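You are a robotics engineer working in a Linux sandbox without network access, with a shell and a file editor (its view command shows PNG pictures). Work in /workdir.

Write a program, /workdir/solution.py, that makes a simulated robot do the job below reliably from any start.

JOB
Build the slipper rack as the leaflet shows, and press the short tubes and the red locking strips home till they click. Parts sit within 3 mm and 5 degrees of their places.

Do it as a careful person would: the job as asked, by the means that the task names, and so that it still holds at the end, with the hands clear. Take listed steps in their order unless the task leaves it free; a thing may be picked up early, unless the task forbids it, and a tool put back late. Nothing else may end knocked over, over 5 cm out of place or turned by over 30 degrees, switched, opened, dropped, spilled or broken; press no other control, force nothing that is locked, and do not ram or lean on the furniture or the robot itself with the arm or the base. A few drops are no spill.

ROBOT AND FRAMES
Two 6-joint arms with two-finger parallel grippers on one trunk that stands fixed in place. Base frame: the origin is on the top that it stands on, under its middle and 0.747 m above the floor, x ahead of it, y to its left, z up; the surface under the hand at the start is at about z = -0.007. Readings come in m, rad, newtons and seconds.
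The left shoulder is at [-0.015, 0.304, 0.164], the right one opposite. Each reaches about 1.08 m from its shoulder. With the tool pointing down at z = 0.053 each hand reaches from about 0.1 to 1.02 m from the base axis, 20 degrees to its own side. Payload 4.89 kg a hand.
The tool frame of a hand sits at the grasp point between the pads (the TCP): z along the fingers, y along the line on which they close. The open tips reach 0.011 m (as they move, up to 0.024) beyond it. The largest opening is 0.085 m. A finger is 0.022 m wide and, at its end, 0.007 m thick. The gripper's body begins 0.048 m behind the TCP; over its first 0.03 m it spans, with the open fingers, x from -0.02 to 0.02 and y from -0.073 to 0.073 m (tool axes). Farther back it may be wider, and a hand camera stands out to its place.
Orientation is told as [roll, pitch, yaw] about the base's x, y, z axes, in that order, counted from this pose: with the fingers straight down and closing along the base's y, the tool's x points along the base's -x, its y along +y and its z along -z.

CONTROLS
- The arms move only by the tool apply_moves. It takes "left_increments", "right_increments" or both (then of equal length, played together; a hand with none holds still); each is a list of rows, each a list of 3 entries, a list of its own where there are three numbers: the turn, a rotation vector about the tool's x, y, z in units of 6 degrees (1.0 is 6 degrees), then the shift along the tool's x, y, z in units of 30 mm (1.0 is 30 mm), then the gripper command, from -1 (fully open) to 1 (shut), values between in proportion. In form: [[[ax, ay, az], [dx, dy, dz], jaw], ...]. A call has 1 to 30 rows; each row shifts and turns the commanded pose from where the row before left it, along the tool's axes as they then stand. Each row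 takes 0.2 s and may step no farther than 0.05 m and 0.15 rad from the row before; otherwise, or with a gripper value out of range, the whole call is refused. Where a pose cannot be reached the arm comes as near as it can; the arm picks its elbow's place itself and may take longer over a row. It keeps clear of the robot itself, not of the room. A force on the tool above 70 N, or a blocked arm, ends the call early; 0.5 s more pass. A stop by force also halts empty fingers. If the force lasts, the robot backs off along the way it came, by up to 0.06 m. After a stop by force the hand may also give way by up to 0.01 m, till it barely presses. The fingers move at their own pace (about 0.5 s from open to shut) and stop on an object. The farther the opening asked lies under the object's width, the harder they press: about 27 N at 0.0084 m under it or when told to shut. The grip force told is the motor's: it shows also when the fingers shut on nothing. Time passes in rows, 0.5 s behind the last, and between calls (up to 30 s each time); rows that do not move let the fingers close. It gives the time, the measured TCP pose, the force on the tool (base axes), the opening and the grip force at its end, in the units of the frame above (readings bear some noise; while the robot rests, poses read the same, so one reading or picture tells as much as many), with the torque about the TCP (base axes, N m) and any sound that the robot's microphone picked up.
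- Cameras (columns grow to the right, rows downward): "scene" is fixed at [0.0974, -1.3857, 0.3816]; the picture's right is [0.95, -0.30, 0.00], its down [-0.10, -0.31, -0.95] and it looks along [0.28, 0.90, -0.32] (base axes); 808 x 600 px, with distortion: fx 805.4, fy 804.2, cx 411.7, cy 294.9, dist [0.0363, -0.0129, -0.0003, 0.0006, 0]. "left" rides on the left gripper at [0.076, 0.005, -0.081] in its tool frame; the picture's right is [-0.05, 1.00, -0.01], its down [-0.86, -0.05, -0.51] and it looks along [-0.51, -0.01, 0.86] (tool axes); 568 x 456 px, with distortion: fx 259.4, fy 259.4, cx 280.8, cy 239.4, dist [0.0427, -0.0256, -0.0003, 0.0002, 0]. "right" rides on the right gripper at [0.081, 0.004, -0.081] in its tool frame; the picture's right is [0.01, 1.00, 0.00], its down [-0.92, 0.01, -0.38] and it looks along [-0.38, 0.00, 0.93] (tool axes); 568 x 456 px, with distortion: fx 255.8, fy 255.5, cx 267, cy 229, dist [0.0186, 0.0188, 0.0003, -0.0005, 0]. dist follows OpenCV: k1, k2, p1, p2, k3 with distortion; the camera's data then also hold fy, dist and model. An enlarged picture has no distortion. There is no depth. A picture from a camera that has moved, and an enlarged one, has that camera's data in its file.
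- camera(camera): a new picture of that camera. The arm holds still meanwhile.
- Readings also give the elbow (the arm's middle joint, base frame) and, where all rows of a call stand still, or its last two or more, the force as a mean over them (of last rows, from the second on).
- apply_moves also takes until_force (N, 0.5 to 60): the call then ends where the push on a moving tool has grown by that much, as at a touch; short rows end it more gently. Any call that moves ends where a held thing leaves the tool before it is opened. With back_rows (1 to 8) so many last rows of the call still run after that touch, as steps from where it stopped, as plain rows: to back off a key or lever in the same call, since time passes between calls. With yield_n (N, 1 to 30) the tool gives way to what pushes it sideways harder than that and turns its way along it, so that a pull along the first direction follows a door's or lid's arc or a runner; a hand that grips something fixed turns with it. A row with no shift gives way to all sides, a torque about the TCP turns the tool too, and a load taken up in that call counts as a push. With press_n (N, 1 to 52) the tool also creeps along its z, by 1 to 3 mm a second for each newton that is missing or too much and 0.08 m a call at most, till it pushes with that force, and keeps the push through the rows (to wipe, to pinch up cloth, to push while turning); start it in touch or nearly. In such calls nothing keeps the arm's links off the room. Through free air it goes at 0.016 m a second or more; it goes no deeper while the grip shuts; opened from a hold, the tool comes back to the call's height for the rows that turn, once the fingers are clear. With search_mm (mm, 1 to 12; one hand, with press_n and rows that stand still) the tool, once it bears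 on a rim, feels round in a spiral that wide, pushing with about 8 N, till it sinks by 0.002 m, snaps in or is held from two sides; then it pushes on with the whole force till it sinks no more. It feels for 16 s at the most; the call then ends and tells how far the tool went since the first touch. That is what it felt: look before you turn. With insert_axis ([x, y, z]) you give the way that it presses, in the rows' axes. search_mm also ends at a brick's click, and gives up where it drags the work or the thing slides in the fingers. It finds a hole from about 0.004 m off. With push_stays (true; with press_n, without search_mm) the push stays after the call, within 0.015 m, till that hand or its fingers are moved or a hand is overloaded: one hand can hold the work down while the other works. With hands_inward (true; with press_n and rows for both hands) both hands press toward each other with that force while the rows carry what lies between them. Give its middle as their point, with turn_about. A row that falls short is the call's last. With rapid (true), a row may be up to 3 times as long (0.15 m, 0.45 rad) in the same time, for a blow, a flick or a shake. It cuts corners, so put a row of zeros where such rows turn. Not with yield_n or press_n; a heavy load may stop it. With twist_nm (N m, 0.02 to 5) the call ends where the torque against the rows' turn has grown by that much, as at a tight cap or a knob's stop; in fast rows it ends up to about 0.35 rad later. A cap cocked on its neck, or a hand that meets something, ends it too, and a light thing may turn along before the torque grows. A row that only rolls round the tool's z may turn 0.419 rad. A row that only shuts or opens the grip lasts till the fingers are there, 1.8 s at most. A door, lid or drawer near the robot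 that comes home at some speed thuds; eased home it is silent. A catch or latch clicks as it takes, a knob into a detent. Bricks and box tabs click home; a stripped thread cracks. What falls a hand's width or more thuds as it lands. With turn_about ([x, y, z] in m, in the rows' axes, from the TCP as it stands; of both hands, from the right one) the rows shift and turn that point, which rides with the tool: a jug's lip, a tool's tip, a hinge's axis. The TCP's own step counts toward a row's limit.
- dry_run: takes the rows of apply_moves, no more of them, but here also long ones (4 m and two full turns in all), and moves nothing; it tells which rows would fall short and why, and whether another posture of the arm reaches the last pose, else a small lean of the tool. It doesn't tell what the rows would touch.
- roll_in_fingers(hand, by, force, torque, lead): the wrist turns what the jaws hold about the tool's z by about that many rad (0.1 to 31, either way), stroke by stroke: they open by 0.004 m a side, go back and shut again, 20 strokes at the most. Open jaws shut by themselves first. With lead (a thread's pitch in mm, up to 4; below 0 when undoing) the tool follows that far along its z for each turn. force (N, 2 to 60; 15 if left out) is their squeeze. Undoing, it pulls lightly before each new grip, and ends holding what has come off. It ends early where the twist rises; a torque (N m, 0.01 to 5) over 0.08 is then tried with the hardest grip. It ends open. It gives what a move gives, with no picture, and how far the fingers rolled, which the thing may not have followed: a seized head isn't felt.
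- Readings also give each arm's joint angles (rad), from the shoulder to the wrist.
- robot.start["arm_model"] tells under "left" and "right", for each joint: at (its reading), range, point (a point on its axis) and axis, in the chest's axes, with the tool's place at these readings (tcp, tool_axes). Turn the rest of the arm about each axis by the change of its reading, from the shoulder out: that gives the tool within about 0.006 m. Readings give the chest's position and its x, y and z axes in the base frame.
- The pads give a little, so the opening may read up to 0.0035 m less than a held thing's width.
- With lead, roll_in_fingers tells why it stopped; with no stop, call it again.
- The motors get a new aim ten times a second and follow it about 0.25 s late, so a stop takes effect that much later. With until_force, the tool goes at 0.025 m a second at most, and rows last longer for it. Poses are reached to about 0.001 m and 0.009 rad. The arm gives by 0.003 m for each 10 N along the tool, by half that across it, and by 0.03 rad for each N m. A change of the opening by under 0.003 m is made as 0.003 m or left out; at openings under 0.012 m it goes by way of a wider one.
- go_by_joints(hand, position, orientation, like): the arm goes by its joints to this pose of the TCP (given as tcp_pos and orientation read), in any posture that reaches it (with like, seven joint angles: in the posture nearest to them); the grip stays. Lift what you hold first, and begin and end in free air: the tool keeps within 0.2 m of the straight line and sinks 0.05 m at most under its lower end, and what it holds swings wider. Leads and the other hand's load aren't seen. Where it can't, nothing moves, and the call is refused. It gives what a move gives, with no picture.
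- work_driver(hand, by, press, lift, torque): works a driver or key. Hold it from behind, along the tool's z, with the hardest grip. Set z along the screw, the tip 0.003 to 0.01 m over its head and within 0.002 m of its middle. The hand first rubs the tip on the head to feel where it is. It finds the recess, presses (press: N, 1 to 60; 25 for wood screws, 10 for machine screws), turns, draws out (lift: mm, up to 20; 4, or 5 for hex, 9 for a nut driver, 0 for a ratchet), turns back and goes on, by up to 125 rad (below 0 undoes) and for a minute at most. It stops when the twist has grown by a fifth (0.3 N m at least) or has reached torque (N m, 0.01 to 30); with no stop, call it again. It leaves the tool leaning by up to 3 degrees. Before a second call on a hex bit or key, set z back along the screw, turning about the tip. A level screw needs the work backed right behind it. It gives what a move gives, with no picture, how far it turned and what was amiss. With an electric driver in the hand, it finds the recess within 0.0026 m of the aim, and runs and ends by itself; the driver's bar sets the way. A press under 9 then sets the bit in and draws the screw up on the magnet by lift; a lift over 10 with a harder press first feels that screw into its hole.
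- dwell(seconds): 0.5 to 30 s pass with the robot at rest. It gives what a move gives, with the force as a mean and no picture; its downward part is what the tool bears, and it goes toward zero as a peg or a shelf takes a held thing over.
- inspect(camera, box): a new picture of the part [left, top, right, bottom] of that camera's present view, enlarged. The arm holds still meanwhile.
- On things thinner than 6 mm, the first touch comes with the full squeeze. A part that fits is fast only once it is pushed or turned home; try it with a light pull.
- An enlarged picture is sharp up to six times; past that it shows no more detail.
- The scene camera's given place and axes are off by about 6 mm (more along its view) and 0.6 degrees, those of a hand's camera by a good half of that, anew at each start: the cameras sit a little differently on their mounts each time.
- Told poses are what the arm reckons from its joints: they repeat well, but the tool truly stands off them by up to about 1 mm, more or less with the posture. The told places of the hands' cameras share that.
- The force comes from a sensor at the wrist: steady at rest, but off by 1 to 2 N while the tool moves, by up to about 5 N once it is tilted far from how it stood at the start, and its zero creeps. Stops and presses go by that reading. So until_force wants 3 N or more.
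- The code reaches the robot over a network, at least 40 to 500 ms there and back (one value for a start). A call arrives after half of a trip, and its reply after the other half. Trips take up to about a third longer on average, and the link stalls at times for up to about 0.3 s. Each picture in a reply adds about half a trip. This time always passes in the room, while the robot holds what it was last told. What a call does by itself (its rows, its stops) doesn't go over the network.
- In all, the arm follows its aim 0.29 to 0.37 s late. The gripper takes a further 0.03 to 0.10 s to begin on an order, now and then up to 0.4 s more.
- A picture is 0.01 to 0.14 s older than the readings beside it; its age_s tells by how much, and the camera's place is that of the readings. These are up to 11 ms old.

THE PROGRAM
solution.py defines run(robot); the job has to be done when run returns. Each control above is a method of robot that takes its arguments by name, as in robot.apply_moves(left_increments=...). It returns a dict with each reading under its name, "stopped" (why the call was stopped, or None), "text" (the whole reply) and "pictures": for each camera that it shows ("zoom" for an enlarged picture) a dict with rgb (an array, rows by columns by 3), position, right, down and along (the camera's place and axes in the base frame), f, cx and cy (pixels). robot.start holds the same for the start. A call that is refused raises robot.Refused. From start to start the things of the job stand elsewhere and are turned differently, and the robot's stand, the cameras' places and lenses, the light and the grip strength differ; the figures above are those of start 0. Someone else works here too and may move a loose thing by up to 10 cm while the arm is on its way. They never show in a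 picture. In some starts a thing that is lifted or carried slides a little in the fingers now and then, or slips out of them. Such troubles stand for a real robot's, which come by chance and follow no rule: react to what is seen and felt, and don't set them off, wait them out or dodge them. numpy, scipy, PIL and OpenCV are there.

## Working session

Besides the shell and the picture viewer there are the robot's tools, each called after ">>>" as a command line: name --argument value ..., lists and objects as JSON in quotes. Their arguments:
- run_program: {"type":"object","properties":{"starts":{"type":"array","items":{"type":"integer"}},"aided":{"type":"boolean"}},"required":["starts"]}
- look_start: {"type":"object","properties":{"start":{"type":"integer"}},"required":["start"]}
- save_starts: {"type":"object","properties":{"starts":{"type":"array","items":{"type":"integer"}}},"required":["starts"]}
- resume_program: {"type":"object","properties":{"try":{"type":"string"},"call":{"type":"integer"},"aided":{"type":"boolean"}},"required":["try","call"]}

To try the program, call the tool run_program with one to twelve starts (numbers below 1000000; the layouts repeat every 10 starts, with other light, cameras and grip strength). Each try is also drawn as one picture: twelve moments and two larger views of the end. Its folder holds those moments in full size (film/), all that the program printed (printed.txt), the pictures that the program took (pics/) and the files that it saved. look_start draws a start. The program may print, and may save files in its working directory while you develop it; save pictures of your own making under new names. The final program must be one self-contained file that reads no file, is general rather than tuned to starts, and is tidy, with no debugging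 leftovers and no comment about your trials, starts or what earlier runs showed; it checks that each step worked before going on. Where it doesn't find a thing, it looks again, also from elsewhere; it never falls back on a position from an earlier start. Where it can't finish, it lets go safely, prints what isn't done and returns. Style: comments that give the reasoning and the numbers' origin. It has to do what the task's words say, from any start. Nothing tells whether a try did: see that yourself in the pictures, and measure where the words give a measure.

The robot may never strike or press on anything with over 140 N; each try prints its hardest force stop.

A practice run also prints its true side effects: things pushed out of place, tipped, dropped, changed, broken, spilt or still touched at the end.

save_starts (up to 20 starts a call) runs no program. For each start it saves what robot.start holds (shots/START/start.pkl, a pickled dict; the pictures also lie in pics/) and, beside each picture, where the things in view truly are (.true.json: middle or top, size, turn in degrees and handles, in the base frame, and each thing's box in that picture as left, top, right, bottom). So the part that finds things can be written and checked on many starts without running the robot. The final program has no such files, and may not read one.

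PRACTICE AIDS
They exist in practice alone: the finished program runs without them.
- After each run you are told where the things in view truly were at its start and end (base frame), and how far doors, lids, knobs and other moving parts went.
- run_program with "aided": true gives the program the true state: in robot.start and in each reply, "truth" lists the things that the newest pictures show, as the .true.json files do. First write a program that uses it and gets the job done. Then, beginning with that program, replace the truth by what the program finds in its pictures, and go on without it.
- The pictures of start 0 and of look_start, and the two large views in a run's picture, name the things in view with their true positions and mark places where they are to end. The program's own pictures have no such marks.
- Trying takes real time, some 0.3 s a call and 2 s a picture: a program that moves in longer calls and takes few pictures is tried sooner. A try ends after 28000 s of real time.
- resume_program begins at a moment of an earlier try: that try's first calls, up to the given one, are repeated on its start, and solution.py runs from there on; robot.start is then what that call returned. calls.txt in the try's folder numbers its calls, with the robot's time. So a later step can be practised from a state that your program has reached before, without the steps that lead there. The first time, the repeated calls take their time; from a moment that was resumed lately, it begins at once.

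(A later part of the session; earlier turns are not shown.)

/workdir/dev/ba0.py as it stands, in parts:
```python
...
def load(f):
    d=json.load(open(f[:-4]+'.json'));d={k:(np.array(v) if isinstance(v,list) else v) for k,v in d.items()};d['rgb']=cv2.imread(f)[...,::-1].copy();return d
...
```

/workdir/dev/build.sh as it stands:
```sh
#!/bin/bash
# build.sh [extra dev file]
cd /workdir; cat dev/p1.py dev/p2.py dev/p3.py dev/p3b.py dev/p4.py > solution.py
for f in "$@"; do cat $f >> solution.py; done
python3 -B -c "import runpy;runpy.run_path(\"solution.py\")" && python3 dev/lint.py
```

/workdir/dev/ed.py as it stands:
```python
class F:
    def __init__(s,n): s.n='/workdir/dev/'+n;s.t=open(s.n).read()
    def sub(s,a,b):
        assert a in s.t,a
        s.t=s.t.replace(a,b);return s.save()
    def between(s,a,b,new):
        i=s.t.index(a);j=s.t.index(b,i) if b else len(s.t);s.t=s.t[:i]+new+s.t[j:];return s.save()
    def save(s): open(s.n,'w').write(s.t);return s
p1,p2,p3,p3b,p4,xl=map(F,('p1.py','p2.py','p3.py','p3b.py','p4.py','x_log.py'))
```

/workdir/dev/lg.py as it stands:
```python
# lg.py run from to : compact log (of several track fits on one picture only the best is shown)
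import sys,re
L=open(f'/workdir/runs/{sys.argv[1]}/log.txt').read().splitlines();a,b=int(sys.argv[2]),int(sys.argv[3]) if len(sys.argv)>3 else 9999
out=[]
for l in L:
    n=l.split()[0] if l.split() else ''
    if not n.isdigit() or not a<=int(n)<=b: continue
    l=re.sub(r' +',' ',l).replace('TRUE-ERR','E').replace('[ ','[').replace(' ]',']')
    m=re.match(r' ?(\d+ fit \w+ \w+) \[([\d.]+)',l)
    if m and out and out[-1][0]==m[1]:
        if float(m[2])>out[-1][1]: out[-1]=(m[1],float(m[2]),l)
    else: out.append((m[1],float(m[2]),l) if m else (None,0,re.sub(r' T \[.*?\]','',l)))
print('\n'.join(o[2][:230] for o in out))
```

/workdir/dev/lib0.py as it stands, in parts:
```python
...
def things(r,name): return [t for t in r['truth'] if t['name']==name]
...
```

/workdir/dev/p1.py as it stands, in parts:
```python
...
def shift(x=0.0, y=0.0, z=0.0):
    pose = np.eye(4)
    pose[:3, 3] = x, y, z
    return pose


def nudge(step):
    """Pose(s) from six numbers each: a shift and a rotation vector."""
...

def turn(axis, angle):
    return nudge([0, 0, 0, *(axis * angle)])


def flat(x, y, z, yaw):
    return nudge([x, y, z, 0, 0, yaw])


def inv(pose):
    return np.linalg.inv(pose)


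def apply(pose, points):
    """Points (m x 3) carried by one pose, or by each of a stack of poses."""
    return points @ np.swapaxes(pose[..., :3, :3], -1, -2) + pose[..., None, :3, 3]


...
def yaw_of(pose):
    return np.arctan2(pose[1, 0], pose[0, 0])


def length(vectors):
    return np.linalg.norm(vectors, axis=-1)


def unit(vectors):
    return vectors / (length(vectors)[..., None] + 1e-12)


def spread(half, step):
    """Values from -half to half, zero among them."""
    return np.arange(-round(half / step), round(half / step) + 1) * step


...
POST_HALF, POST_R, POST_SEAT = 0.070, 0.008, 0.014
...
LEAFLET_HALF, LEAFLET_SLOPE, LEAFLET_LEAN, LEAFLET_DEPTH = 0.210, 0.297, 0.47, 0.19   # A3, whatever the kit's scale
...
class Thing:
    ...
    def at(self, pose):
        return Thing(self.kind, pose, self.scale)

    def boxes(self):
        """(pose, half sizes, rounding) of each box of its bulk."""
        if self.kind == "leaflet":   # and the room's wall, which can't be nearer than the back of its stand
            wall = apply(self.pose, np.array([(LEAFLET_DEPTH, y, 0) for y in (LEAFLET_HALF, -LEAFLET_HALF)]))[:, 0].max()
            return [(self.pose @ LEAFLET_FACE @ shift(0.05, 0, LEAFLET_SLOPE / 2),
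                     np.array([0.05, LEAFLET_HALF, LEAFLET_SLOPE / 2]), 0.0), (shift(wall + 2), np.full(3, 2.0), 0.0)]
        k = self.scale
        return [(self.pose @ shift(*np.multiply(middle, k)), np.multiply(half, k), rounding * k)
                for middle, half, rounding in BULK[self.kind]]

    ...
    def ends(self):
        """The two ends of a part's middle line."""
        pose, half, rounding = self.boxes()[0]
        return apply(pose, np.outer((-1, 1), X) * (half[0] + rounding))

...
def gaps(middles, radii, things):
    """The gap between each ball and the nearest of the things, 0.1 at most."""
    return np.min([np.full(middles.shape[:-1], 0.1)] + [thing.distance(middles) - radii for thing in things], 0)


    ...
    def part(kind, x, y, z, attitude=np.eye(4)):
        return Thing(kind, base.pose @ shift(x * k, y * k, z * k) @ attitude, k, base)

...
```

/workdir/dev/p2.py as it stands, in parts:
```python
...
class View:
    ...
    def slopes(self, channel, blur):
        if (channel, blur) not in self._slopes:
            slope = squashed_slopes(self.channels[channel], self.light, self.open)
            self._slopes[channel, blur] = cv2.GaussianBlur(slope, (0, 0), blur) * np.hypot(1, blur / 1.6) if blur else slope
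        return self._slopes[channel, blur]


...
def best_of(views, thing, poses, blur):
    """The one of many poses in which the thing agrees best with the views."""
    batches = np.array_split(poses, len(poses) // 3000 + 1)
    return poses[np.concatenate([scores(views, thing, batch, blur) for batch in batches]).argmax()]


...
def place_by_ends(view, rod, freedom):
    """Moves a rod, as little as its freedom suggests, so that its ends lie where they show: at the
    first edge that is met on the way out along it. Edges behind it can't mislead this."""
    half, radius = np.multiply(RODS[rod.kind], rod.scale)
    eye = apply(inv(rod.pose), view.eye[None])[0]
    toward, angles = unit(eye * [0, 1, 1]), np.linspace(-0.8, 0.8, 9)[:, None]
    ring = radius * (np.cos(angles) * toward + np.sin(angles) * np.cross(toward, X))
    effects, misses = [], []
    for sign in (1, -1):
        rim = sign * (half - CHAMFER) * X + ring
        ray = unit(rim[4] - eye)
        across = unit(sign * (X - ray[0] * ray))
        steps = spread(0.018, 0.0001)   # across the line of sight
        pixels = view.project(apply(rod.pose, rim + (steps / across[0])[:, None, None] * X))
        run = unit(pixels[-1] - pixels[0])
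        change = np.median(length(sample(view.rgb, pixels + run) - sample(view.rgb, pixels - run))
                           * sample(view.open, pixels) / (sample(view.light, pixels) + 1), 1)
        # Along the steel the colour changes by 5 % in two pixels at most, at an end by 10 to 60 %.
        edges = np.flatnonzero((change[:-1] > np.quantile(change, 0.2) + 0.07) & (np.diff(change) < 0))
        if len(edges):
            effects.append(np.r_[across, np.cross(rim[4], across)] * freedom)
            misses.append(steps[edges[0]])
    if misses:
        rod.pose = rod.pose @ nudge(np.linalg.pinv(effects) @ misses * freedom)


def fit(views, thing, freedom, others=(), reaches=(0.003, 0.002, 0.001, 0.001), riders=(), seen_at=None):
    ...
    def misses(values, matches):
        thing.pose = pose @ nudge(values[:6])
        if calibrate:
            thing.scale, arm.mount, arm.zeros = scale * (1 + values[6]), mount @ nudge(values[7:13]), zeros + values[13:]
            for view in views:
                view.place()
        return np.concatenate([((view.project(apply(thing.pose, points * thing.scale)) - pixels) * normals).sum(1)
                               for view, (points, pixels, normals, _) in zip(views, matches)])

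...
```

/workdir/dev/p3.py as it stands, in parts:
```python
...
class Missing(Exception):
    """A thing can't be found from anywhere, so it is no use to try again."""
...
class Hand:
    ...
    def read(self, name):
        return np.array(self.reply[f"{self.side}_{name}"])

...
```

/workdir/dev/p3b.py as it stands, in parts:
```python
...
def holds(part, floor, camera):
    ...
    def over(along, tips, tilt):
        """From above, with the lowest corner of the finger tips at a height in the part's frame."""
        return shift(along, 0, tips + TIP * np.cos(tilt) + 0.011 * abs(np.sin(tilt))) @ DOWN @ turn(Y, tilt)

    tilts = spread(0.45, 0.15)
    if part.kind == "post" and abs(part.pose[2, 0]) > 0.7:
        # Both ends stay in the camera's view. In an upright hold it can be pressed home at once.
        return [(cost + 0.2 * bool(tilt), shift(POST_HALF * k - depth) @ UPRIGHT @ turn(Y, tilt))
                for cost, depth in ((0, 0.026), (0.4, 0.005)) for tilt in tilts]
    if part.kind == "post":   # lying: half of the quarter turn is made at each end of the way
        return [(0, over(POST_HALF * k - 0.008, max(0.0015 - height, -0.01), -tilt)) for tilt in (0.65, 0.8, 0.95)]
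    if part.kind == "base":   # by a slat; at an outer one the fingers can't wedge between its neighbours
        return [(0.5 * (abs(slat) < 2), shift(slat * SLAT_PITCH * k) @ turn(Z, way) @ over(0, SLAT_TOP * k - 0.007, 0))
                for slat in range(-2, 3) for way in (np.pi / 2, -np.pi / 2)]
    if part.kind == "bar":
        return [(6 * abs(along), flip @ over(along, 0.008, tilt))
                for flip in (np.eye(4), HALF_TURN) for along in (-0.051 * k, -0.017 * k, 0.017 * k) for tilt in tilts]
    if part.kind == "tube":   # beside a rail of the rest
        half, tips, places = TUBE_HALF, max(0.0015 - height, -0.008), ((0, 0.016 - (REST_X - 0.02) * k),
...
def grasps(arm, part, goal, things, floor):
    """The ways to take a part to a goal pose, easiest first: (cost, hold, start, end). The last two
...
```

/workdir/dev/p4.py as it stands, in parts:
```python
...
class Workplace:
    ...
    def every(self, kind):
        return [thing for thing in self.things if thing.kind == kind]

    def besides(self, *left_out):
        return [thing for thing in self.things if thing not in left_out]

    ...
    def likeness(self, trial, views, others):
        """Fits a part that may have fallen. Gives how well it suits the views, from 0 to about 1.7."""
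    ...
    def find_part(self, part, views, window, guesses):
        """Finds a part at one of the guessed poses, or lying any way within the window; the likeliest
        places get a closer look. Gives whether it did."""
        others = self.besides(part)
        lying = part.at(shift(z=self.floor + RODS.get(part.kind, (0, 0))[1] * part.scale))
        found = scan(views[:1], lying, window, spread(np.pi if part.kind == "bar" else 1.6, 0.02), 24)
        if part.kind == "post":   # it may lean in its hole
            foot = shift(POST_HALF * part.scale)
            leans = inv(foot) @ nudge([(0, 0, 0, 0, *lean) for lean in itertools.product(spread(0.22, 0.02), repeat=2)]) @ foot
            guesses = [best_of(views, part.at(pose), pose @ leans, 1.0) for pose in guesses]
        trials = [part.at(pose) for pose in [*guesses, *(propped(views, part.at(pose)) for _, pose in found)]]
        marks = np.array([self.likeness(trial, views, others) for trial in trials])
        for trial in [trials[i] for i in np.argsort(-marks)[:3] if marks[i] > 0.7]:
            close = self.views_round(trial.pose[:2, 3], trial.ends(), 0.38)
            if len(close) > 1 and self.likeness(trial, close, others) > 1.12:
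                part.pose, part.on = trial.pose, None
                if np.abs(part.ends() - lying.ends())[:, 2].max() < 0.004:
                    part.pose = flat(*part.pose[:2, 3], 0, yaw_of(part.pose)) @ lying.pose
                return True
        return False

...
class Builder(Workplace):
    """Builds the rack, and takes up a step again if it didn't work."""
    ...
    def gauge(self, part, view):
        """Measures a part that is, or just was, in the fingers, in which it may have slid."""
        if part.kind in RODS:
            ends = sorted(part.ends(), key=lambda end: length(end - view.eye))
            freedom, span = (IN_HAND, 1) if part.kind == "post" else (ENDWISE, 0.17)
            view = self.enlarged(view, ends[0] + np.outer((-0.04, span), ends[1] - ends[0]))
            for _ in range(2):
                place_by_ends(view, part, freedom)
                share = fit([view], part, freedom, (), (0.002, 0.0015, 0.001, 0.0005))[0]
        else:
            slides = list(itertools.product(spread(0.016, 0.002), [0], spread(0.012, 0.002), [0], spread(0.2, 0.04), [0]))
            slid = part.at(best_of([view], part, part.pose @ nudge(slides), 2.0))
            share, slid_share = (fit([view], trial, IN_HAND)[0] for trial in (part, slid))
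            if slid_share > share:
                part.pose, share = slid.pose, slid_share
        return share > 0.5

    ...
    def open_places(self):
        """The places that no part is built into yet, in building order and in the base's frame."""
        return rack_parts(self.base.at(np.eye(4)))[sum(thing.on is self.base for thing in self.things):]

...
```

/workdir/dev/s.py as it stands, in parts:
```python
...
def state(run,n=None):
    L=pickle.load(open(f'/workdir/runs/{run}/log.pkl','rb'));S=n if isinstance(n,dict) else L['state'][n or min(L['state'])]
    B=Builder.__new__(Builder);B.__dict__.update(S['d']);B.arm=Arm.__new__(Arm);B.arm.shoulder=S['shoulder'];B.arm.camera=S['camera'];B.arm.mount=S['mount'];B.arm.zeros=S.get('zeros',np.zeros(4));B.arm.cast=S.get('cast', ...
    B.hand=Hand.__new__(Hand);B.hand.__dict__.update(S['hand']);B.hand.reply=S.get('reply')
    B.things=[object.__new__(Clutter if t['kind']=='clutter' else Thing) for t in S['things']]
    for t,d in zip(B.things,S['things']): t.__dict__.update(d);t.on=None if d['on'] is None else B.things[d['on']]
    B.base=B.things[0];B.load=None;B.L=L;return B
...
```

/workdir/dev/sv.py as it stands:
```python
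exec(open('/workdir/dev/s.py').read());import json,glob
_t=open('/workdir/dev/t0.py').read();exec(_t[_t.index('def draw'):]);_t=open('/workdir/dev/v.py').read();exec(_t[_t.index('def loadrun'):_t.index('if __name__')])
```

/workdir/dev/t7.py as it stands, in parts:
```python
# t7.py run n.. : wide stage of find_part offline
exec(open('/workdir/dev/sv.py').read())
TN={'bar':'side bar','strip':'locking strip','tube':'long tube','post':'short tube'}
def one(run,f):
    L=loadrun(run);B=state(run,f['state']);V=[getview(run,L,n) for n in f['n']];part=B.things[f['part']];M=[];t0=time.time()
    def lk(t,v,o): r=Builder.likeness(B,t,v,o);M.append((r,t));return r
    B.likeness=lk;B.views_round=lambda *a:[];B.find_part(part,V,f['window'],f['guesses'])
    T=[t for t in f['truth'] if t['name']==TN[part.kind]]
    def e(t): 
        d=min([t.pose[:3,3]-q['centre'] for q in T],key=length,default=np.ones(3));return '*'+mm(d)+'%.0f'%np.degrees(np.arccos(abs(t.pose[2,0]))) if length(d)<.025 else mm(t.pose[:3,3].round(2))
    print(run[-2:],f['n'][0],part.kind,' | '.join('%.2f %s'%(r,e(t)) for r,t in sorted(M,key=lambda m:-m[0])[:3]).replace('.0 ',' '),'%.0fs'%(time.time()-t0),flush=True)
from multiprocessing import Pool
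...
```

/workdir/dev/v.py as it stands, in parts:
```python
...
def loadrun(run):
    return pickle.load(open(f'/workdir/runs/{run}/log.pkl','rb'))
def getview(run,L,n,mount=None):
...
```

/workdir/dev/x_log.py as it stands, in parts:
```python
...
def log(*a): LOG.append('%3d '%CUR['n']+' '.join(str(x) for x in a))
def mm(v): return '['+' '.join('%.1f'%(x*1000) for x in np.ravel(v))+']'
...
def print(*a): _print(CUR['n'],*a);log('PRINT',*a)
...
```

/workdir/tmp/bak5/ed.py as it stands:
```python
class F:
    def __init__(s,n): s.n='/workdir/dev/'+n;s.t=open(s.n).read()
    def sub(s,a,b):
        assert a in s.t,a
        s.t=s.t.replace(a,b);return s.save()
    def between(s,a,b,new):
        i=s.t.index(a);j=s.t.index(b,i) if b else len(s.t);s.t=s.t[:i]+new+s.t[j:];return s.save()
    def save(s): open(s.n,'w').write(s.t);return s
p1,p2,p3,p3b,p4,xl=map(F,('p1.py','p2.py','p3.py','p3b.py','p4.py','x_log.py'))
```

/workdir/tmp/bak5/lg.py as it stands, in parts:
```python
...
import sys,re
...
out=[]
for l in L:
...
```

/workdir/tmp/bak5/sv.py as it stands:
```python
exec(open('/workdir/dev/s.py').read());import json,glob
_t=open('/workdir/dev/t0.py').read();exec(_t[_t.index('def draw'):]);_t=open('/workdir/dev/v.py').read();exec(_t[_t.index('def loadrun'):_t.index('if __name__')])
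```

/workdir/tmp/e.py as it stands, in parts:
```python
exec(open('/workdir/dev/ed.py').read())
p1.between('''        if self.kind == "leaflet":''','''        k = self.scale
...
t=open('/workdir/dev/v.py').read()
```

```bash
cd /workdir; python3 - <<'EOF'
exec(open('dev/ed.py').read())
p4.between('        if part.kind == "post":   # it may lean in its hole','        trials = [part.at(pose) for pose in [*guesses','''        if part.kind == "post":   # it may lean in its hole, or stand beside that
            foot = shift(POST_HALF * part.scale)
            leans = inv(foot) @ nudges(0, 0, 0, 0, spread(0.22, 0.02), spread(0.22, 0.02)) @ foot
            steps = nudges(spread(0.03, 0.003), spread(0.03, 0.003), 0.009 + spread(0.018, 0.006), 0, 0, 0)
            guesses = [best_of(views, part.at(pose), poses, 1.0)
                       for pose in guesses for poses in (pose @ leans, steps @ pose)]
''')
p4.sub('''            slides = list(itertools.product(spread(0.016, 0.002), [0], spread(0.012, 0.002), [0], spread(0.2, 0.04), [0]))
            slid = part.at(best_of([view], part, part.pose @ nudge(slides), 2.0))''','''            slides = nudges(spread(0.016, 0.002), 0, spread(0.012, 0.002), 0, spread(0.2, 0.04), 0)
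            slid = part.at(best_of([view], part, part.pose @ slides, 2.0))''')
p1.sub('''def turn(axis, angle):''','''def nudges(*values):
    """Poses from all combinations of the values given for each of the six numbers."""
    return nudge(np.reshape(np.meshgrid(*values), (6, -1)).T)


def turn(axis, angle):''')
p3b.sub('''        return [(0, over(POST_HALF * k - 0.008, max(0.0015 - height, -0.01), -tilt)) for tilt in (0.65, 0.8, 0.95)]''',
'''        return [(cost, over(POST_HALF * k - 0.008, max(0.0015 - height, tips), -tilt))
                for cost, tips in ((0, -0.01), (0.3, -0.0055)) for tilt in (0.65, 0.8, 0.95)]''')
p1.sub('''            wall = apply(self.pose, np.array([(LEAFLET_DEPTH, y, 0) for y in (LEAFLET_HALF, -LEAFLET_HALF)]))[:, 0].max()
''','''            wall = max((self.pose @ shift(LEAFLET_DEPTH, y))[0, 3] for y in (LEAFLET_HALF, -LEAFLET_HALF))
''')
p2.sub('''            self._slopes[channel, blur] = cv2.GaussianBlur(slope, (0, 0), blur) * np.hypot(1, blur / 1.6) if blur else slope
''','''            if blur:
                slope = cv2.GaussianBlur(slope, (0, 0), blur) * np.hypot(1, blur / 1.6)
            self._slopes[channel, blur] = slope
''')
p2.sub('''            thing.scale, arm.mount, arm.zeros = scale * (1 + values[6]), mount @ nudge(values[7:13]), zeros + values[13:]
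''','''            thing.scale = scale * (1 + values[6])
            arm.mount, arm.zeros = mount @ nudge(values[7:13]), zeros + values[13:]
''')
EOF
dev/build.sh dev/x_log.py; export OMP_NUM_THREADS=1; python3 dev/t7.py post 023_start41 | cut -c1-170 | head -4
python3 - <<'EOF'
exec(open('/workdir/dev/s.py').read())
B=state('023_start43',83);p=[t for t in B.every('post') if not t.on][0];g=B.base.pose@B.open_places()[0].pose
W=grasps(B.arm,p,g,B.besides(p),B.floor);print(len(W),[round(w[0],2) for w in W[:5]])
rng=np.random.default_rng(1);ok=[]
for i in range(40):
    q=p.at(flat(rng.uniform(.12,.42),rng.uniform(-.9,-.5),B.floor+.0077,rng.uniform(0,3.14)))
    if gaps(np.linspace(*q.ends(),15),.008,B.besides(p)).min()<0: continue
    print(mm(q.pose[:2,3]),round(yaw_of(q.pose),2),[len(grasps(B.arm,q,B.base.pose@B.open_places()[j].pose,B.besides(p),B.floor)) for j in (0,3)])
EOF
python3 dev/resume.py 023_start43
```

```text
NO ATTR {'append', 'TOP', 'CELL'}
lines 1508 long []
41 64 post 1.22 *[0 -0.2 -0.2]0 | 0.89 [220 -510 60.0] | 0.89 [90 -510 -0.0] 3s
41 100 post 1.11 *[0.6 1.2 0.6]1 | 0.65 [160 -400 10.0] | 0.61 [220 -520 70.0] 3s
41 112 post 0.71 [-10 -670 -0.0] | 0.64 [-0 -780 -10.0] | 0.63 [290 -820 0.0] 3s
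41 136 post 1.51 *[0.1 -0 -0.1]0 | 0.88 [370 -300 30.0] | 0.87 [340 -310 30.0] 3s
0 []
[404.6 -775.3] 1.33 [0, 0]
[368.3 -736.3] 1.73 [0, 0]
[408.5 -610.1] 1.7 [0, 0]
[274.8 -853.7] 1.96 [0, 0]
[177.4 -867.4] 2.69 [0, 0]
[388.4 -730.9] 1.85 [0, 0]
[327.4 -828.6] 1.24 [0, 0]
[418.8 -802.7] 0.81 [0, 0]
[329.4 -848.5] 1.18 [0, 0]
[30, 47, 59, 83, 94]
```

```bash
cd /workdir; python3 - <<'EOF'
exec(open('dev/ed.py').read())
p3b.sub("max(0.0015 - height, tips), -tilt))","max(0.0015 - height, tips), tilt))")
EOF
cat > tmp/lp.py <<'EOF'
exec(open('/workdir/dev/s.py').read())
B=state('023_start43',83);p=[t for t in B.every('post') if not t.on][0];g=B.base.pose@B.open_places()[0].pose
W=grasps(B.arm,p,g,B.besides(p),B.floor);print(len(W),[round(w[0],2) for w in W[:5]])
rng=np.random.default_rng(1);ok=[]
for i in range(60):
    q=p.at(flat(rng.uniform(.12,.42),rng.uniform(-.9,-.5),B.floor+.0077,rng.uniform(0,3.14)))
    c=gaps(np.linspace(*q.ends(),15),.008,B.besides(p)).min()
    if c<0: continue
    print(mm(q.pose[:2,3]),round(yaw_of(q.pose),2),mm(c),[len(grasps(B.arm,q,B.base.pose@B.open_places()[j].pose,B.besides(p),B.floor)) for j in (0,3)])
EOF
python3 tmp/lp.py
```

```text
30 [np.float64(1.86), np.float64(1.86), np.float64(1.86), np.float64(1.86), np.float64(1.86)]
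[404.6 -775.3] 1.33 [12.1] [6, 6]
[368.3 -736.3] 1.73 [20.1] [0, 0]
[408.5 -610.1] 1.7 [3.3] [15, 15]
[274.8 -853.7] 1.96 [1.8] [6, 6]
[177.4 -867.4] 2.69 [9.2] [9, 9]
[388.4 -730.9] 1.85 [31.6] [0, 0]
[327.4 -828.6] 1.24 [33.3] [30, 30]
[418.8 -802.7] 0.81 [12.7] [3, 3]
[329.4 -848.5] 1.18 [34.3] [33, 33]
[411.5 -590.1] 2.48 [8.9] [3, 3]
[409.5 -739.3] 0.93 [27.1] [6, 6]
[372.4 -744.0] 3.06 [12.5] [18, 18]
[180.4 -504.7] 2.38 [8.4] [0, 0]
```

```bash
cd /workdir; sed -i 's/for tilt in (0.65, 0.8, 0.95)/for tilt in (0.6, 0.8, 0.95)/' dev/p3b.py; cat > tmp/x_stop.py <<'EOF'

_bi=Builder.build_in
def bi(self,part,slot):
    r=_bi(self,part,slot);raise Missing('dev stop')
Builder.build_in=bi
EOF
python3 dev/resume.py 023_start43 83 tmp/x_stop.py
```

```text
NO ATTR {'TOP', 'append', 'CELL'}
lines 1508 long []
```

>>> resume_program --try "023_start43" --call 83 --aided true

```text
start 43: the program ran to its end; ended at 654 s after 411 calls; force stops 0; side effects: none; picture: runs/024_start43/film.png
truly, at the start (base frame, m): slipper rack base middle [0.306, -0.391, 0.009], turned -88.0 degrees; side bar middle [0.226, -0.663, 0.009], turned -87.0 degrees; side bar middle [0.185, -0.715, 0.009], turned -92.0 degrees; long tube middle [0.339, -0.037, 0.007], turned 170.0 degrees; long tube middle [0.332, -0.076, 0.007], turned 170.0 degrees; long tube middle [0.325, -0.117, 0.007], turned 170.0 degrees; long tube middle [0.318, -0.155, 0.007], turned 170.0 degrees; long tube middle [0.311, -0.195, 0.007], turned 170.0 degrees; short tube middle [0.18, -0.585, 0.062], turned 115.0 degrees; short tube middle [0.224, -0.586, 0.062], turned -63.0 degrees; short tube middle [0.269, -0.586, 0.062], turned -133.0 degrees; short tube middle [0.313,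 -0.587, 0.062], turned -160.0 degrees; locking strip middle [0.196, -0.764, -0.004], turned -95.0 degrees; locking strip middle [0.139, -0.813, -0.004], turned -108.0 degrees; kitchen roll middle [0.415, -0.916, 0.105], turned -129.0 degrees; brown mailer tuck flap middle [0.328, -1.027, -0.008], turned to -0.0 degrees (shut 90.0, open 0.0)
truly, at the end (base frame, m): slipper rack base middle [0.363, -0.392, 0.009], turned -90.0 degrees; side bar middle [0.226, -0.662, 0.009], turned -87.0 degrees; side bar middle [0.184, -0.715, 0.009], turned -92.0 degrees; long tube middle [0.339, -0.037, 0.007], turned 170.0 degrees; long tube middle [0.332, -0.076, 0.007], turned 170.0 degrees; long tube middle [0.325, -0.117, 0.007], turned 170.0 degrees; long tube middle [0.318, -0.155, 0.007], turned 170.0 degrees; long tube middle [0.311, -0.195, 0.007], turned 170.0 degrees; short tube middle [0.458, -0.211, 0.015], turned 138.0 degrees; short tube middle [0.224, -0.586, 0.062], turned -63.0 degrees; short tube middle [0.269, -0.586, 0.062], turned -133.0 degrees; short tube middle [0.313, -0.587, 0.062], turned -160.0 degrees; locking strip middle [0.196, -0.764, -0.004], turned -95.0 degrees; locking strip middle [0.139, -0.813, -0.004], turned -108.0 degrees; kitchen roll middle [0.415, -0.916, 0.105], turned -129.0 degrees; washing-up liquid middle [0.602, -0.895, 0.103], turned 87.0 degrees
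truly, parts that move: brown mailer tuck flap turns from 90 (shut) to 0 (open) degrees: -0 at the start, -0 to -0 on the way, -0 at the end; brown mailer left lid wing turns from 90 (shut) to 0 (open) degrees: 0 at the start, 0 to 0 on the way, 0 at the end
132 Trying again: a post didn't go in.
176 Trying again: a part slipped out of the fingers.
493 Giving up: a post was not found.
494 Not built in: post, post, post, post, bar, bar, tube, tube, tube, tube, tube, strip, strip.
494 calls 494 real 414s
```

```bash
cd /workdir; python3 dev/lg.py 024_start43 83 250 | grep -v "fit track\|FAILED trav" | cut -c1-170 | head -70; python3 dev/v.py 024_start43 3 0.9 $(python3 -c "
import pickle;P=list(pickle.load(open('runs/024_start43/log.pkl','rb'))['pics']);print(*P[:6])")
```

```text
 83 > build_in post [91.5 132.9 80.9]
 85 hold [59.4 0.0 17.4] stance [[-1.44, 0.51, 0.03, -0.93, 1.71, -0.1], [-0.14, 0.23, 0.16, 0.55, 1.27, -0.45]]
 89 mv [200.2 -725.4 48.9] F [0.8 1.1 1.5] w [26.0] 
 91 > set_in [91.5 132.9 80.9]
 96 gauge post True [0.89] [-18.6 -0.3 -4.7 0.1 -167.4 -2.5] E [3.5 1.3 -18.0] tilt 1
100 gauge post True [0.86] [-1.2 -0.1 0.9 0.0 -25.6 -0.7] E [-0.9 0.1 -19.4] tilt 10
101 mv [451.3 -259.7 157.2] F [0.5 0. -0.5] w [15.2] row 16 : F by as muc
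101 over post [6.0]
106 gauge post True [0.86] [-1.4 0.2 0.9 -0.0 6.0 -0.9] E [-1.2 -0.2 -20.9] tilt 13
107 mv [450.8 -259.9 157.4] F [0.5 -0.2 -0.8] w [15.2] row 16 : F by as muc
107 over post [4.8]
112 gauge post True [0.82] [1.1 0.1 1.8 0.0 10.6 1.6] E [-1.6 -0.4 -20.1] tilt 14
113 mv [451.9 -259.5 157.0] F [0.2 -0.2 -0.2] w [15.2] row 17 : F by as muc
113 over post [5.6]
118 gauge post True [0.81] [1.7 0.1 1.0 0.0 24.2 3.3] E [-1.3 -0.2 -18.6] tilt 14
119 mv [451.6 -260.1 156.7] F [0.3 -0.1 -0.3] w [15.2] row 17 : F by as muc
119 over post [7.1]
124 gauge post True [0.79] [-0.8 0.1 0.6 -0.0 6.4 1.8] E [-1.3 -0.2 -19.8] tilt 13
125 mv [451.7 -260.2 156.6] F [0.6 -0.1 -0.5] w [15.2] row 16 : F by as muc
125 over post [6.1]
130 gauge post True [0.79] [0.4 0.1 1.3 -0.0 8.3 0.2] E [-1.8 -0.0 -19.1] tilt 14
131 mv [451.9 -260.0 156.3] F [0.3 0. -0.3] w [15.2] row 16 : F by as muc
131 over post [6.3]
132 PRINT Trying again: a post didn't go in.
137 mv [204.8 -745.1 46.1] F [1. 0.1 1.8] w [15.2] row 8 : F by as much
139 > build_in post [91.5 132.9 80.9]
141 hold [59.4 0.0 16.0] stance [[-1.47, 0.45, 0.09, -0.59, 1.68, -0.17], [-0.56, 0.29, 0.1, -0.24, 0.62, -1.87]]
145 mv [199.1 -726.5 58.5] F [0.6 0.4 1.1] w [26.0] 
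147 > set_in [91.5 132.9 80.9]
152 gauge post True [0.71] [-8.9 -0.8 -34.4 -0.1 -205.6 1.5] E [8.7 21.5 -24.7]
152 FAILED track base 
165 locate base None [-1.8 0.2 -0.1 1.0 1.0 -2.9] E [-0.7 0.6 -1.1]
170 gauge post True [0.76] [-8.7 -0.3 -5.9 -0.1 -45.7 3.4] E [9.7 21.3 -37.5] tilt 11
174 gauge post True [0.84] [-2.6 -0.0 -1.9 0.0 -4.4 1.8] E [9.3 21.5 -40.9] tilt 14
175 mv [439.4 -294.1 153.9] F [0.2 -0.1 -0.2] w [12.8] 
175 over post [-5.6]
176 mv [439.4 -294.0 151.7] F [0.6 0.6 0.2] w [0.0] row 3 : the held thing left the tool; the commanded pose is now the measured one
176 PRINT Trying again: a part slipped out of the fingers.
189 truly [('[458.0 -211.0 15.0]', 105)]
225 find post False 0.94 [432.0 -407.5 30.8] | 0.89 [298.3 -394.2 29.7] | 0.89 [332.2 -388.9 31.8] | 0.88 [456.8 -211.1 15.1]
225 close 193 0.73 [0.41 0.41 0.43] [431.9 -405.9 28.2] E [-26.1 -194.9 13.2] tilt 105
225 close 205 0.71 [0.41 0.41 0.41] [293.5 -390.6 26.5] E [24.5 195.4 -35.5]
225 close 217 0.74 [0.45 0.42 0.41] [328.1 -391.5 26.9] E [15.1 195.5 -35.1]
237 truly [('[458.0 -211.0 15.0]', 105)]Traceback (most recent call last):
  File "/workdir/dev/v.py", line 17, in <module>
    v=getview(run,L,abs(n));im=draw(v,[Thing(f['kind'],f['after'],f['k']) for f in L['fits'] if n in f['n']],float(sys.argv[3]));cv2.putText(im,str(n),(3,14),0,.5,(0,255,255));ims.append(im)
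  File "/workdir/dev/v.py", line 6, in getview
    p=json.load(open(f[:-4]+'.json'));p['rgb']=cv2.imread(f)[...,::-1].copy();m=Arm.__new__(Arm);q=L['fits'][-1];m.camera=inv(L['pics'][n][0])@camera_pose(p);m.zeros=q.get('zeros',np.zeros(4));m.shoulder=q.get('shoulder',SHOULDER);m.cast=(list(L['state'].values())+[{}])[0].get('cast',.035)
                                                                                                                                                                                                                             ^^^^^^^^
NameError: name 'SHOULDER' is not defined
```

View /workdir/tmp/a.png

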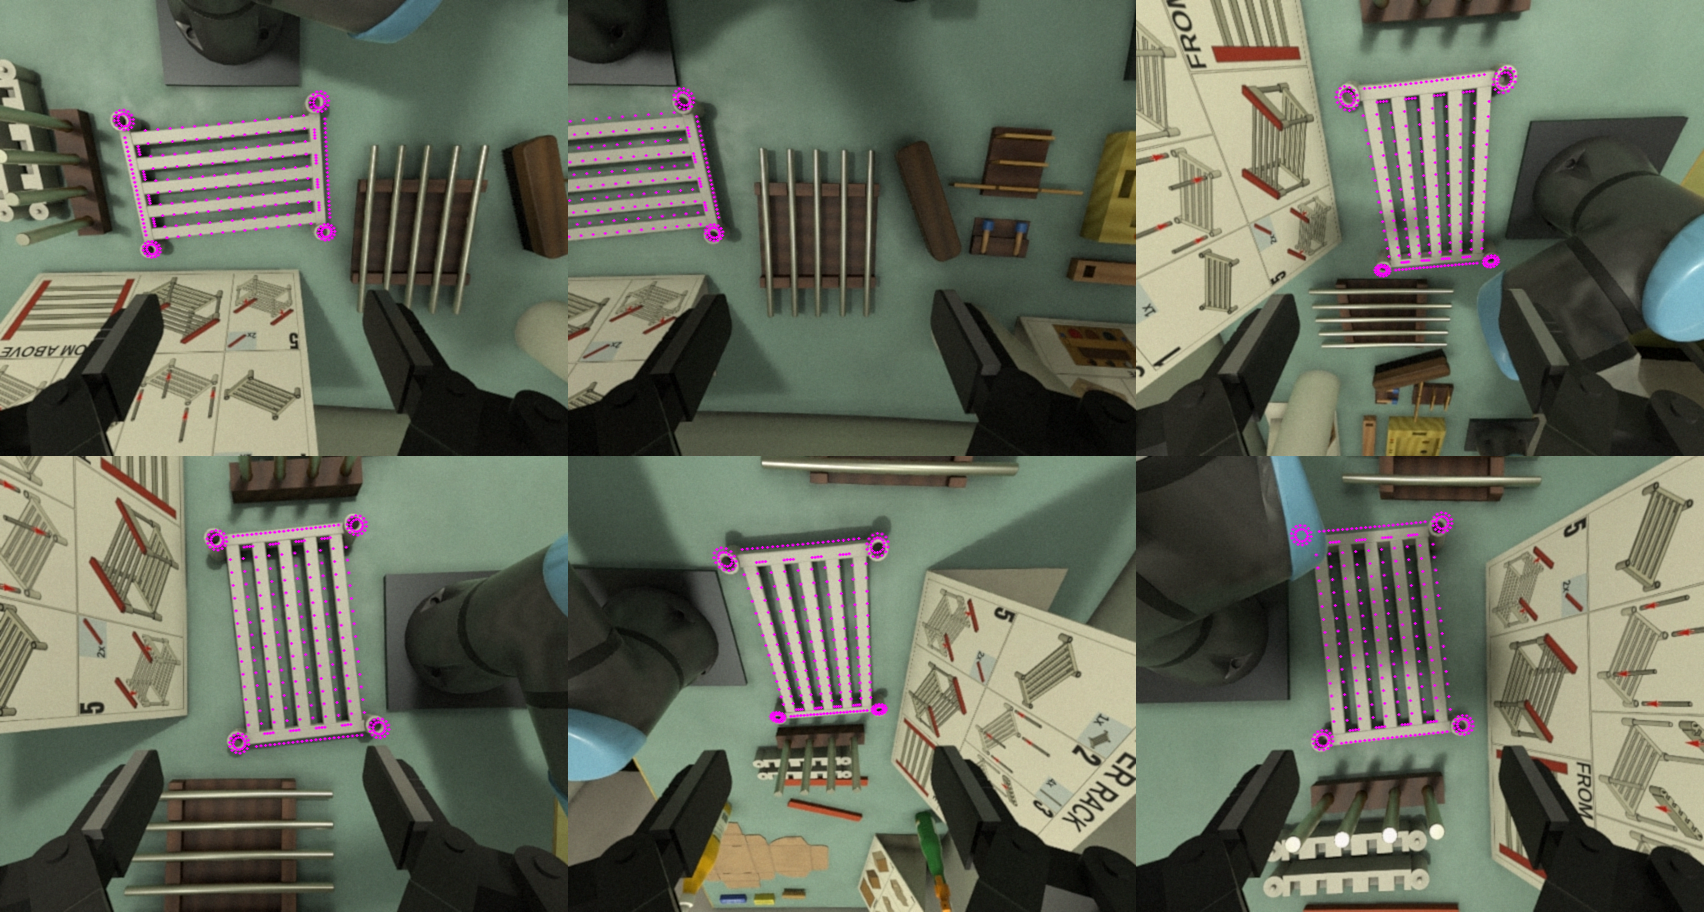

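```bash
cd /workdir; sed -i "s/q.get('shoulder',SHOULDER)/q.get('shoulder',np.array([.06,-.42,.164]))/" dev/v.py; python3 dev/v.py 024_start43 3 0.8 -95 96 152
```

```text
(no output)
```

View /workdir/tmp/a.png

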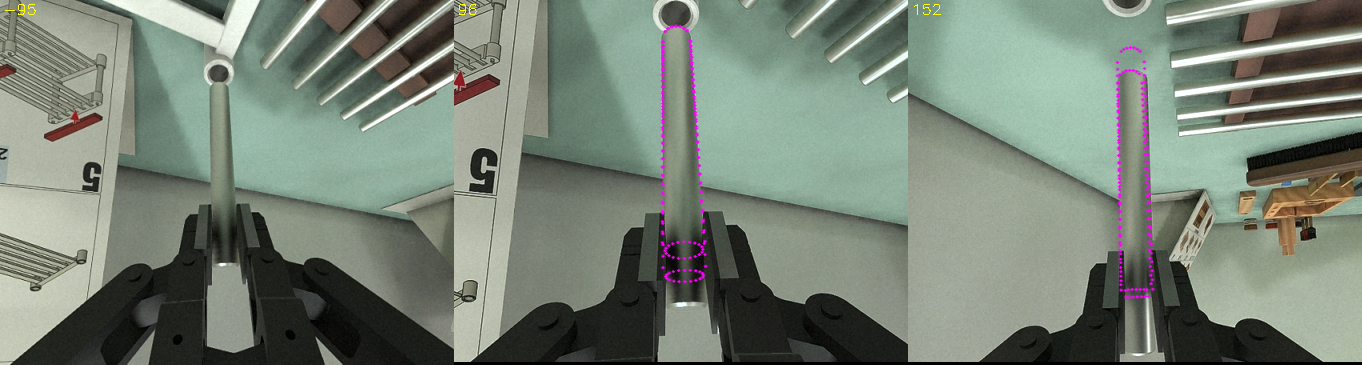

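```bash
cd /workdir; python3 - <<'EOF'
exec(open('dev/ed.py').read())
p2.sub('''        across = unit(sign * (X - ray[0] * ray))
''','''        if sign * ray[0] > -0.3 and length(apply(inv(view.tool) @ rod.pose, rim)[4]) < 0.04:
            continue   # it mirrors the fingers there, so that only the end's face would stand out
        across = unit(sign * (X - ray[0] * ray))
''')
EOF
python3 dev/lg.py 024_start43 237 500 | grep "close\|find" | grep "45[0-9]\.[0-9] -2[01]" | cut -c1-170; python3 dev/v.py 024_start43 3 0.8 -181 -185 -189;  python3 dev/resume.py 023_start43 83 tmp/x_stop.py
```

```text
261 find post False 1.05 [455.5 -207.4 20.8] | 0.74 [386.0 -105.6 -1.9] | 0.67 [271.4 -86.5 0.8] | 0.63 [301.6 92.2 11.5]
261 close 241 0.76 [0.41 0.66 0.45] [457.4 -210.7 17.8] E [-0.6 0.3 2.8] tilt 105
345 find post False 0.98 [457.1 -210.7 15.3] | 0.95 [432.1 -300.1 30.1] | 0.66 [458.6 -263.3 70.4] | 0.62 [420.2 -109.7 -0.7]
345 close 325 0.75 [0.41 0.65 0.49] [457.2 -210.4 16.0] E [-0.8 0.6 1.0] tilt 105
NO ATTR {'append', 'CELL', 'TOP'}
lines 1510 long []
```

View /workdir/tmp/a.png

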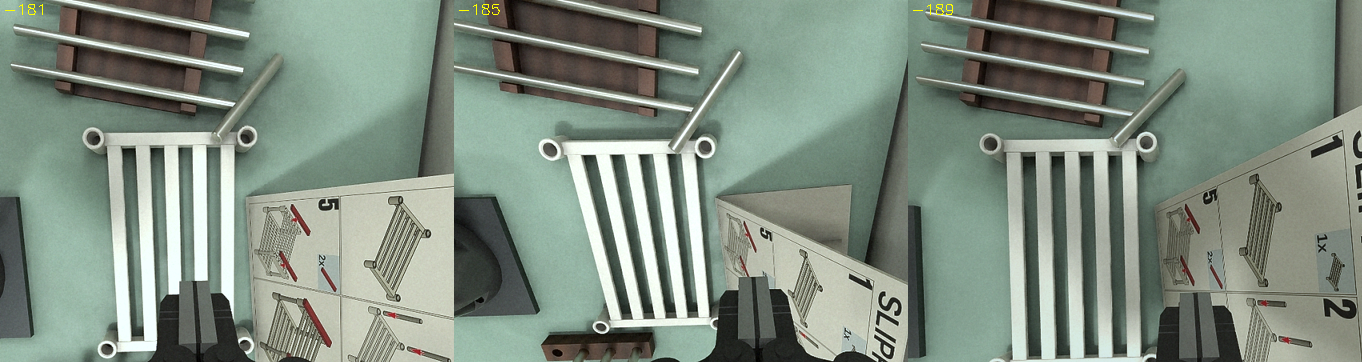

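>>> resume_program --try "023_start43" --call 83 --aided true

```text
start 43: the program ran to its end; ended at 205 s after 20 calls; force stops 0; side effects: none; picture: runs/025_start43/film.png
truly, at the start (base frame, m): slipper rack base middle [0.306, -0.391, 0.009], turned -88.0 degrees; side bar middle [0.226, -0.663, 0.009], turned -87.0 degrees; side bar middle [0.185, -0.715, 0.009], turned -92.0 degrees; long tube middle [0.339, -0.037, 0.007], turned 170.0 degrees; long tube middle [0.332, -0.076, 0.007], turned 170.0 degrees; long tube middle [0.325, -0.117, 0.007], turned 170.0 degrees; long tube middle [0.318, -0.155, 0.007], turned 170.0 degrees; long tube middle [0.311, -0.195, 0.007], turned 170.0 degrees; short tube middle [0.18, -0.585, 0.062], turned 115.0 degrees; short tube middle [0.224, -0.586, 0.062], turned -63.0 degrees; short tube middle [0.269, -0.586, 0.062], turned -133.0 degrees; short tube middle [0.313, -0.587, 0.062], turned -160.0 degrees; locking strip middle [0.196, -0.764, -0.004], turned -95.0 degrees; locking strip middle [0.139, -0.813, -0.004], turned -108.0 degrees; kitchen roll middle [0.415, -0.916, 0.105], turned -129.0 degrees; brown mailer tuck flap middle [0.328, -1.027, -0.008], turned to -0.0 degrees (shut 90.0, open 0.0)
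truly, at the end (base frame, m): slipper rack base middle [0.363, -0.39, 0.009], turned -90.0 degrees; side bar middle [0.226, -0.663, 0.009], turned -87.0 degrees; side bar middle [0.185, -0.715, 0.009], turned -92.0 degrees; long tube middle [0.339, -0.037, 0.007], turned 170.0 degrees; long tube middle [0.332, -0.076, 0.007], turned 170.0 degrees; long tube middle [0.325, -0.117, 0.007], turned 170.0 degrees; long tube middle [0.318, -0.155, 0.007], turned 170.0 degrees; long tube middle [0.311, -0.195, 0.007], turned 170.0 degrees; short tube middle [0.455, -0.258, 0.071], turned -169.0 degrees; short tube middle [0.224, -0.586, 0.062], turned -63.0 degrees; short tube middle [0.269, -0.586, 0.062], turned -133.0 degrees; short tube middle [0.313, -0.587, 0.062], turned -160.0 degrees; locking strip middle [0.196, -0.764, -0.004], turned -95.0 degrees; locking strip middle [0.139, -0.813, -0.004], turned -108.0 degrees; leaflet middle [0.593, 0.495, 0.123], turned -92.0 degrees; tube rest middle [0.325, -0.116, -0.001], turned -100.0 degrees
truly, parts that move: brown mailer tuck flap turns from 90 (shut) to 0 (open) degrees: -0 at the start, -0 to -0 on the way, -0 at the end; brown mailer left lid wing turns from 90 (shut) to 0 (open) degrees: 0 at the start, 0 to 0 on the way, 0 at the end
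102 Giving up: dev stop.
103 Not built in: post, post, post, bar, bar, tube, tube, tube, tube, tube, strip, strip.
103 calls 103 real 37s
```

```bash
cd /workdir; cat > dev/t11.py <<'EOF'
exec(open('/workdir/dev/sv.py').read())
TN={'tube':'long tube','post':'short tube'}
_c=channel_of;FORCE=[None]
def channel_of(t): return FORCE[0] or _c(t)
def one(run):
    L=loadrun(run);wide={f['n'][0] for f in L['finds']};R=[]
    for q in L['fits']:
        if q['who']!='likeness' or q['n'][0] in wide or q['kind'] not in TN: continue
        f=[f for f in L['finds'] if f['n'][0]<q['n'][0]][-1];B=state(run,f['state']);part=B.things[f['part']]
        FORCE[0]=None;t=part.at(q['before'])
        if _c(t)!='grey': continue
        V=[getview(run,L,n) for n in q['n']];g=B.likeness(t,V,B.besides(part));FORCE[0]='steel';s=B.likeness(t,V,B.besides(part))
        d=min([t.pose[:3,3]-x['centre'] for ff in L['finds'] if abs(ff['n'][0]-q['n'][0])<60 for x in ff['truth'] if x['name']==TN[part.kind]],key=length,default=np.ones(3))
        R.append((length(d)<.012,'%s %.2f/%.2f'%(part.kind[0],g,s)))
    print(run,'TRUE',[r for o,r in R if o],'FALSE',[r for o,r in R if not o],flush=True)
from multiprocessing import Pool
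Pool(2).map(one,sys.argv[1:],1)
EOF
OMP_NUM_THREADS=1 python3 dev/t11.py 024_start43 023_start43 023_start41 021_start41 020_start42 020_start38 | tr -d "'"
```

```text
023_start43 TRUE [p 1.26/1.56, p 1.05/1.47] FALSE [p 1.03/0.78, p 1.07/0.82, p 0.72/1.01, p 0.72/0.00, p 0.72/0.00, p 0.71/0.86, p 1.08/0.75, p 0.83/1.12, p 0.98/0.89]
024_start43 TRUE [p 0.74/1.41, p 0.77/1.40] FALSE [p 0.73/0.00, p 0.71/0.00, p 0.74/0.00, p 0.26/0.58, p 0.75/0.00, p 0.72/0.00, p 0.73/0.00, p 0.69/0.91, p 0.72/0.00, p 0.00/0.00, p 0.71/0.00, p 0.74/0.00, p 0.72/0.00, p 0.72/0.00, p 0.46/0.59, p 0.42/0.00, p 0.11/0.15]
023_start41 TRUE [] FALSE [p 0.93/0.76, p 0.86/0.95, p 0.72/0.00, p 0.72/0.00, p 0.72/0.00, p 0.00/0.00, p 0.85/0.94, p 0.73/0.67]
021_start41 TRUE [p 1.25/1.42, p 1.25/1.46, p 1.25/1.43, p 1.25/1.41] FALSE [p 0.89/0.86, p 0.67/0.70, p 0.86/0.97, p 0.72/0.00, p 0.72/0.00, p 0.86/0.86]
020_start42 TRUE [t 1.45/1.33, t 1.46/1.33, t 1.51/1.40, t 1.47/1.17, t 1.49/1.18, t 1.51/1.17, t 1.48/1.11, t 1.33/1.09, t 1.46/1.21, t 1.39/1.13, t 1.40/1.13, t 1.40/1.18] FALSE [t 0.00/0.00, t 0.00/0.00, t 0.98/0.86, t 0.00/0.00, t 0.00/0.00, t 0.28/0.57, t 0.00/0.00]
020_start38 TRUE [] FALSE [p 0.15/0.59, p 0.38/0.60, p 0.00/0.00, p 0.23/0.50, p 0.00/0.00, p 0.00/0.45, p 0.52/0.52, p 0.35/0.50, p 0.08/0.51, p 0.06/0.63, p 0.00/0.00, p 0.00/0.00, p 0.06/0.60, p 0.87/0.00, p 0.19/0.70, p 0.39/0.62, p 0.18/0.38, p 0.00/0.00]
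```

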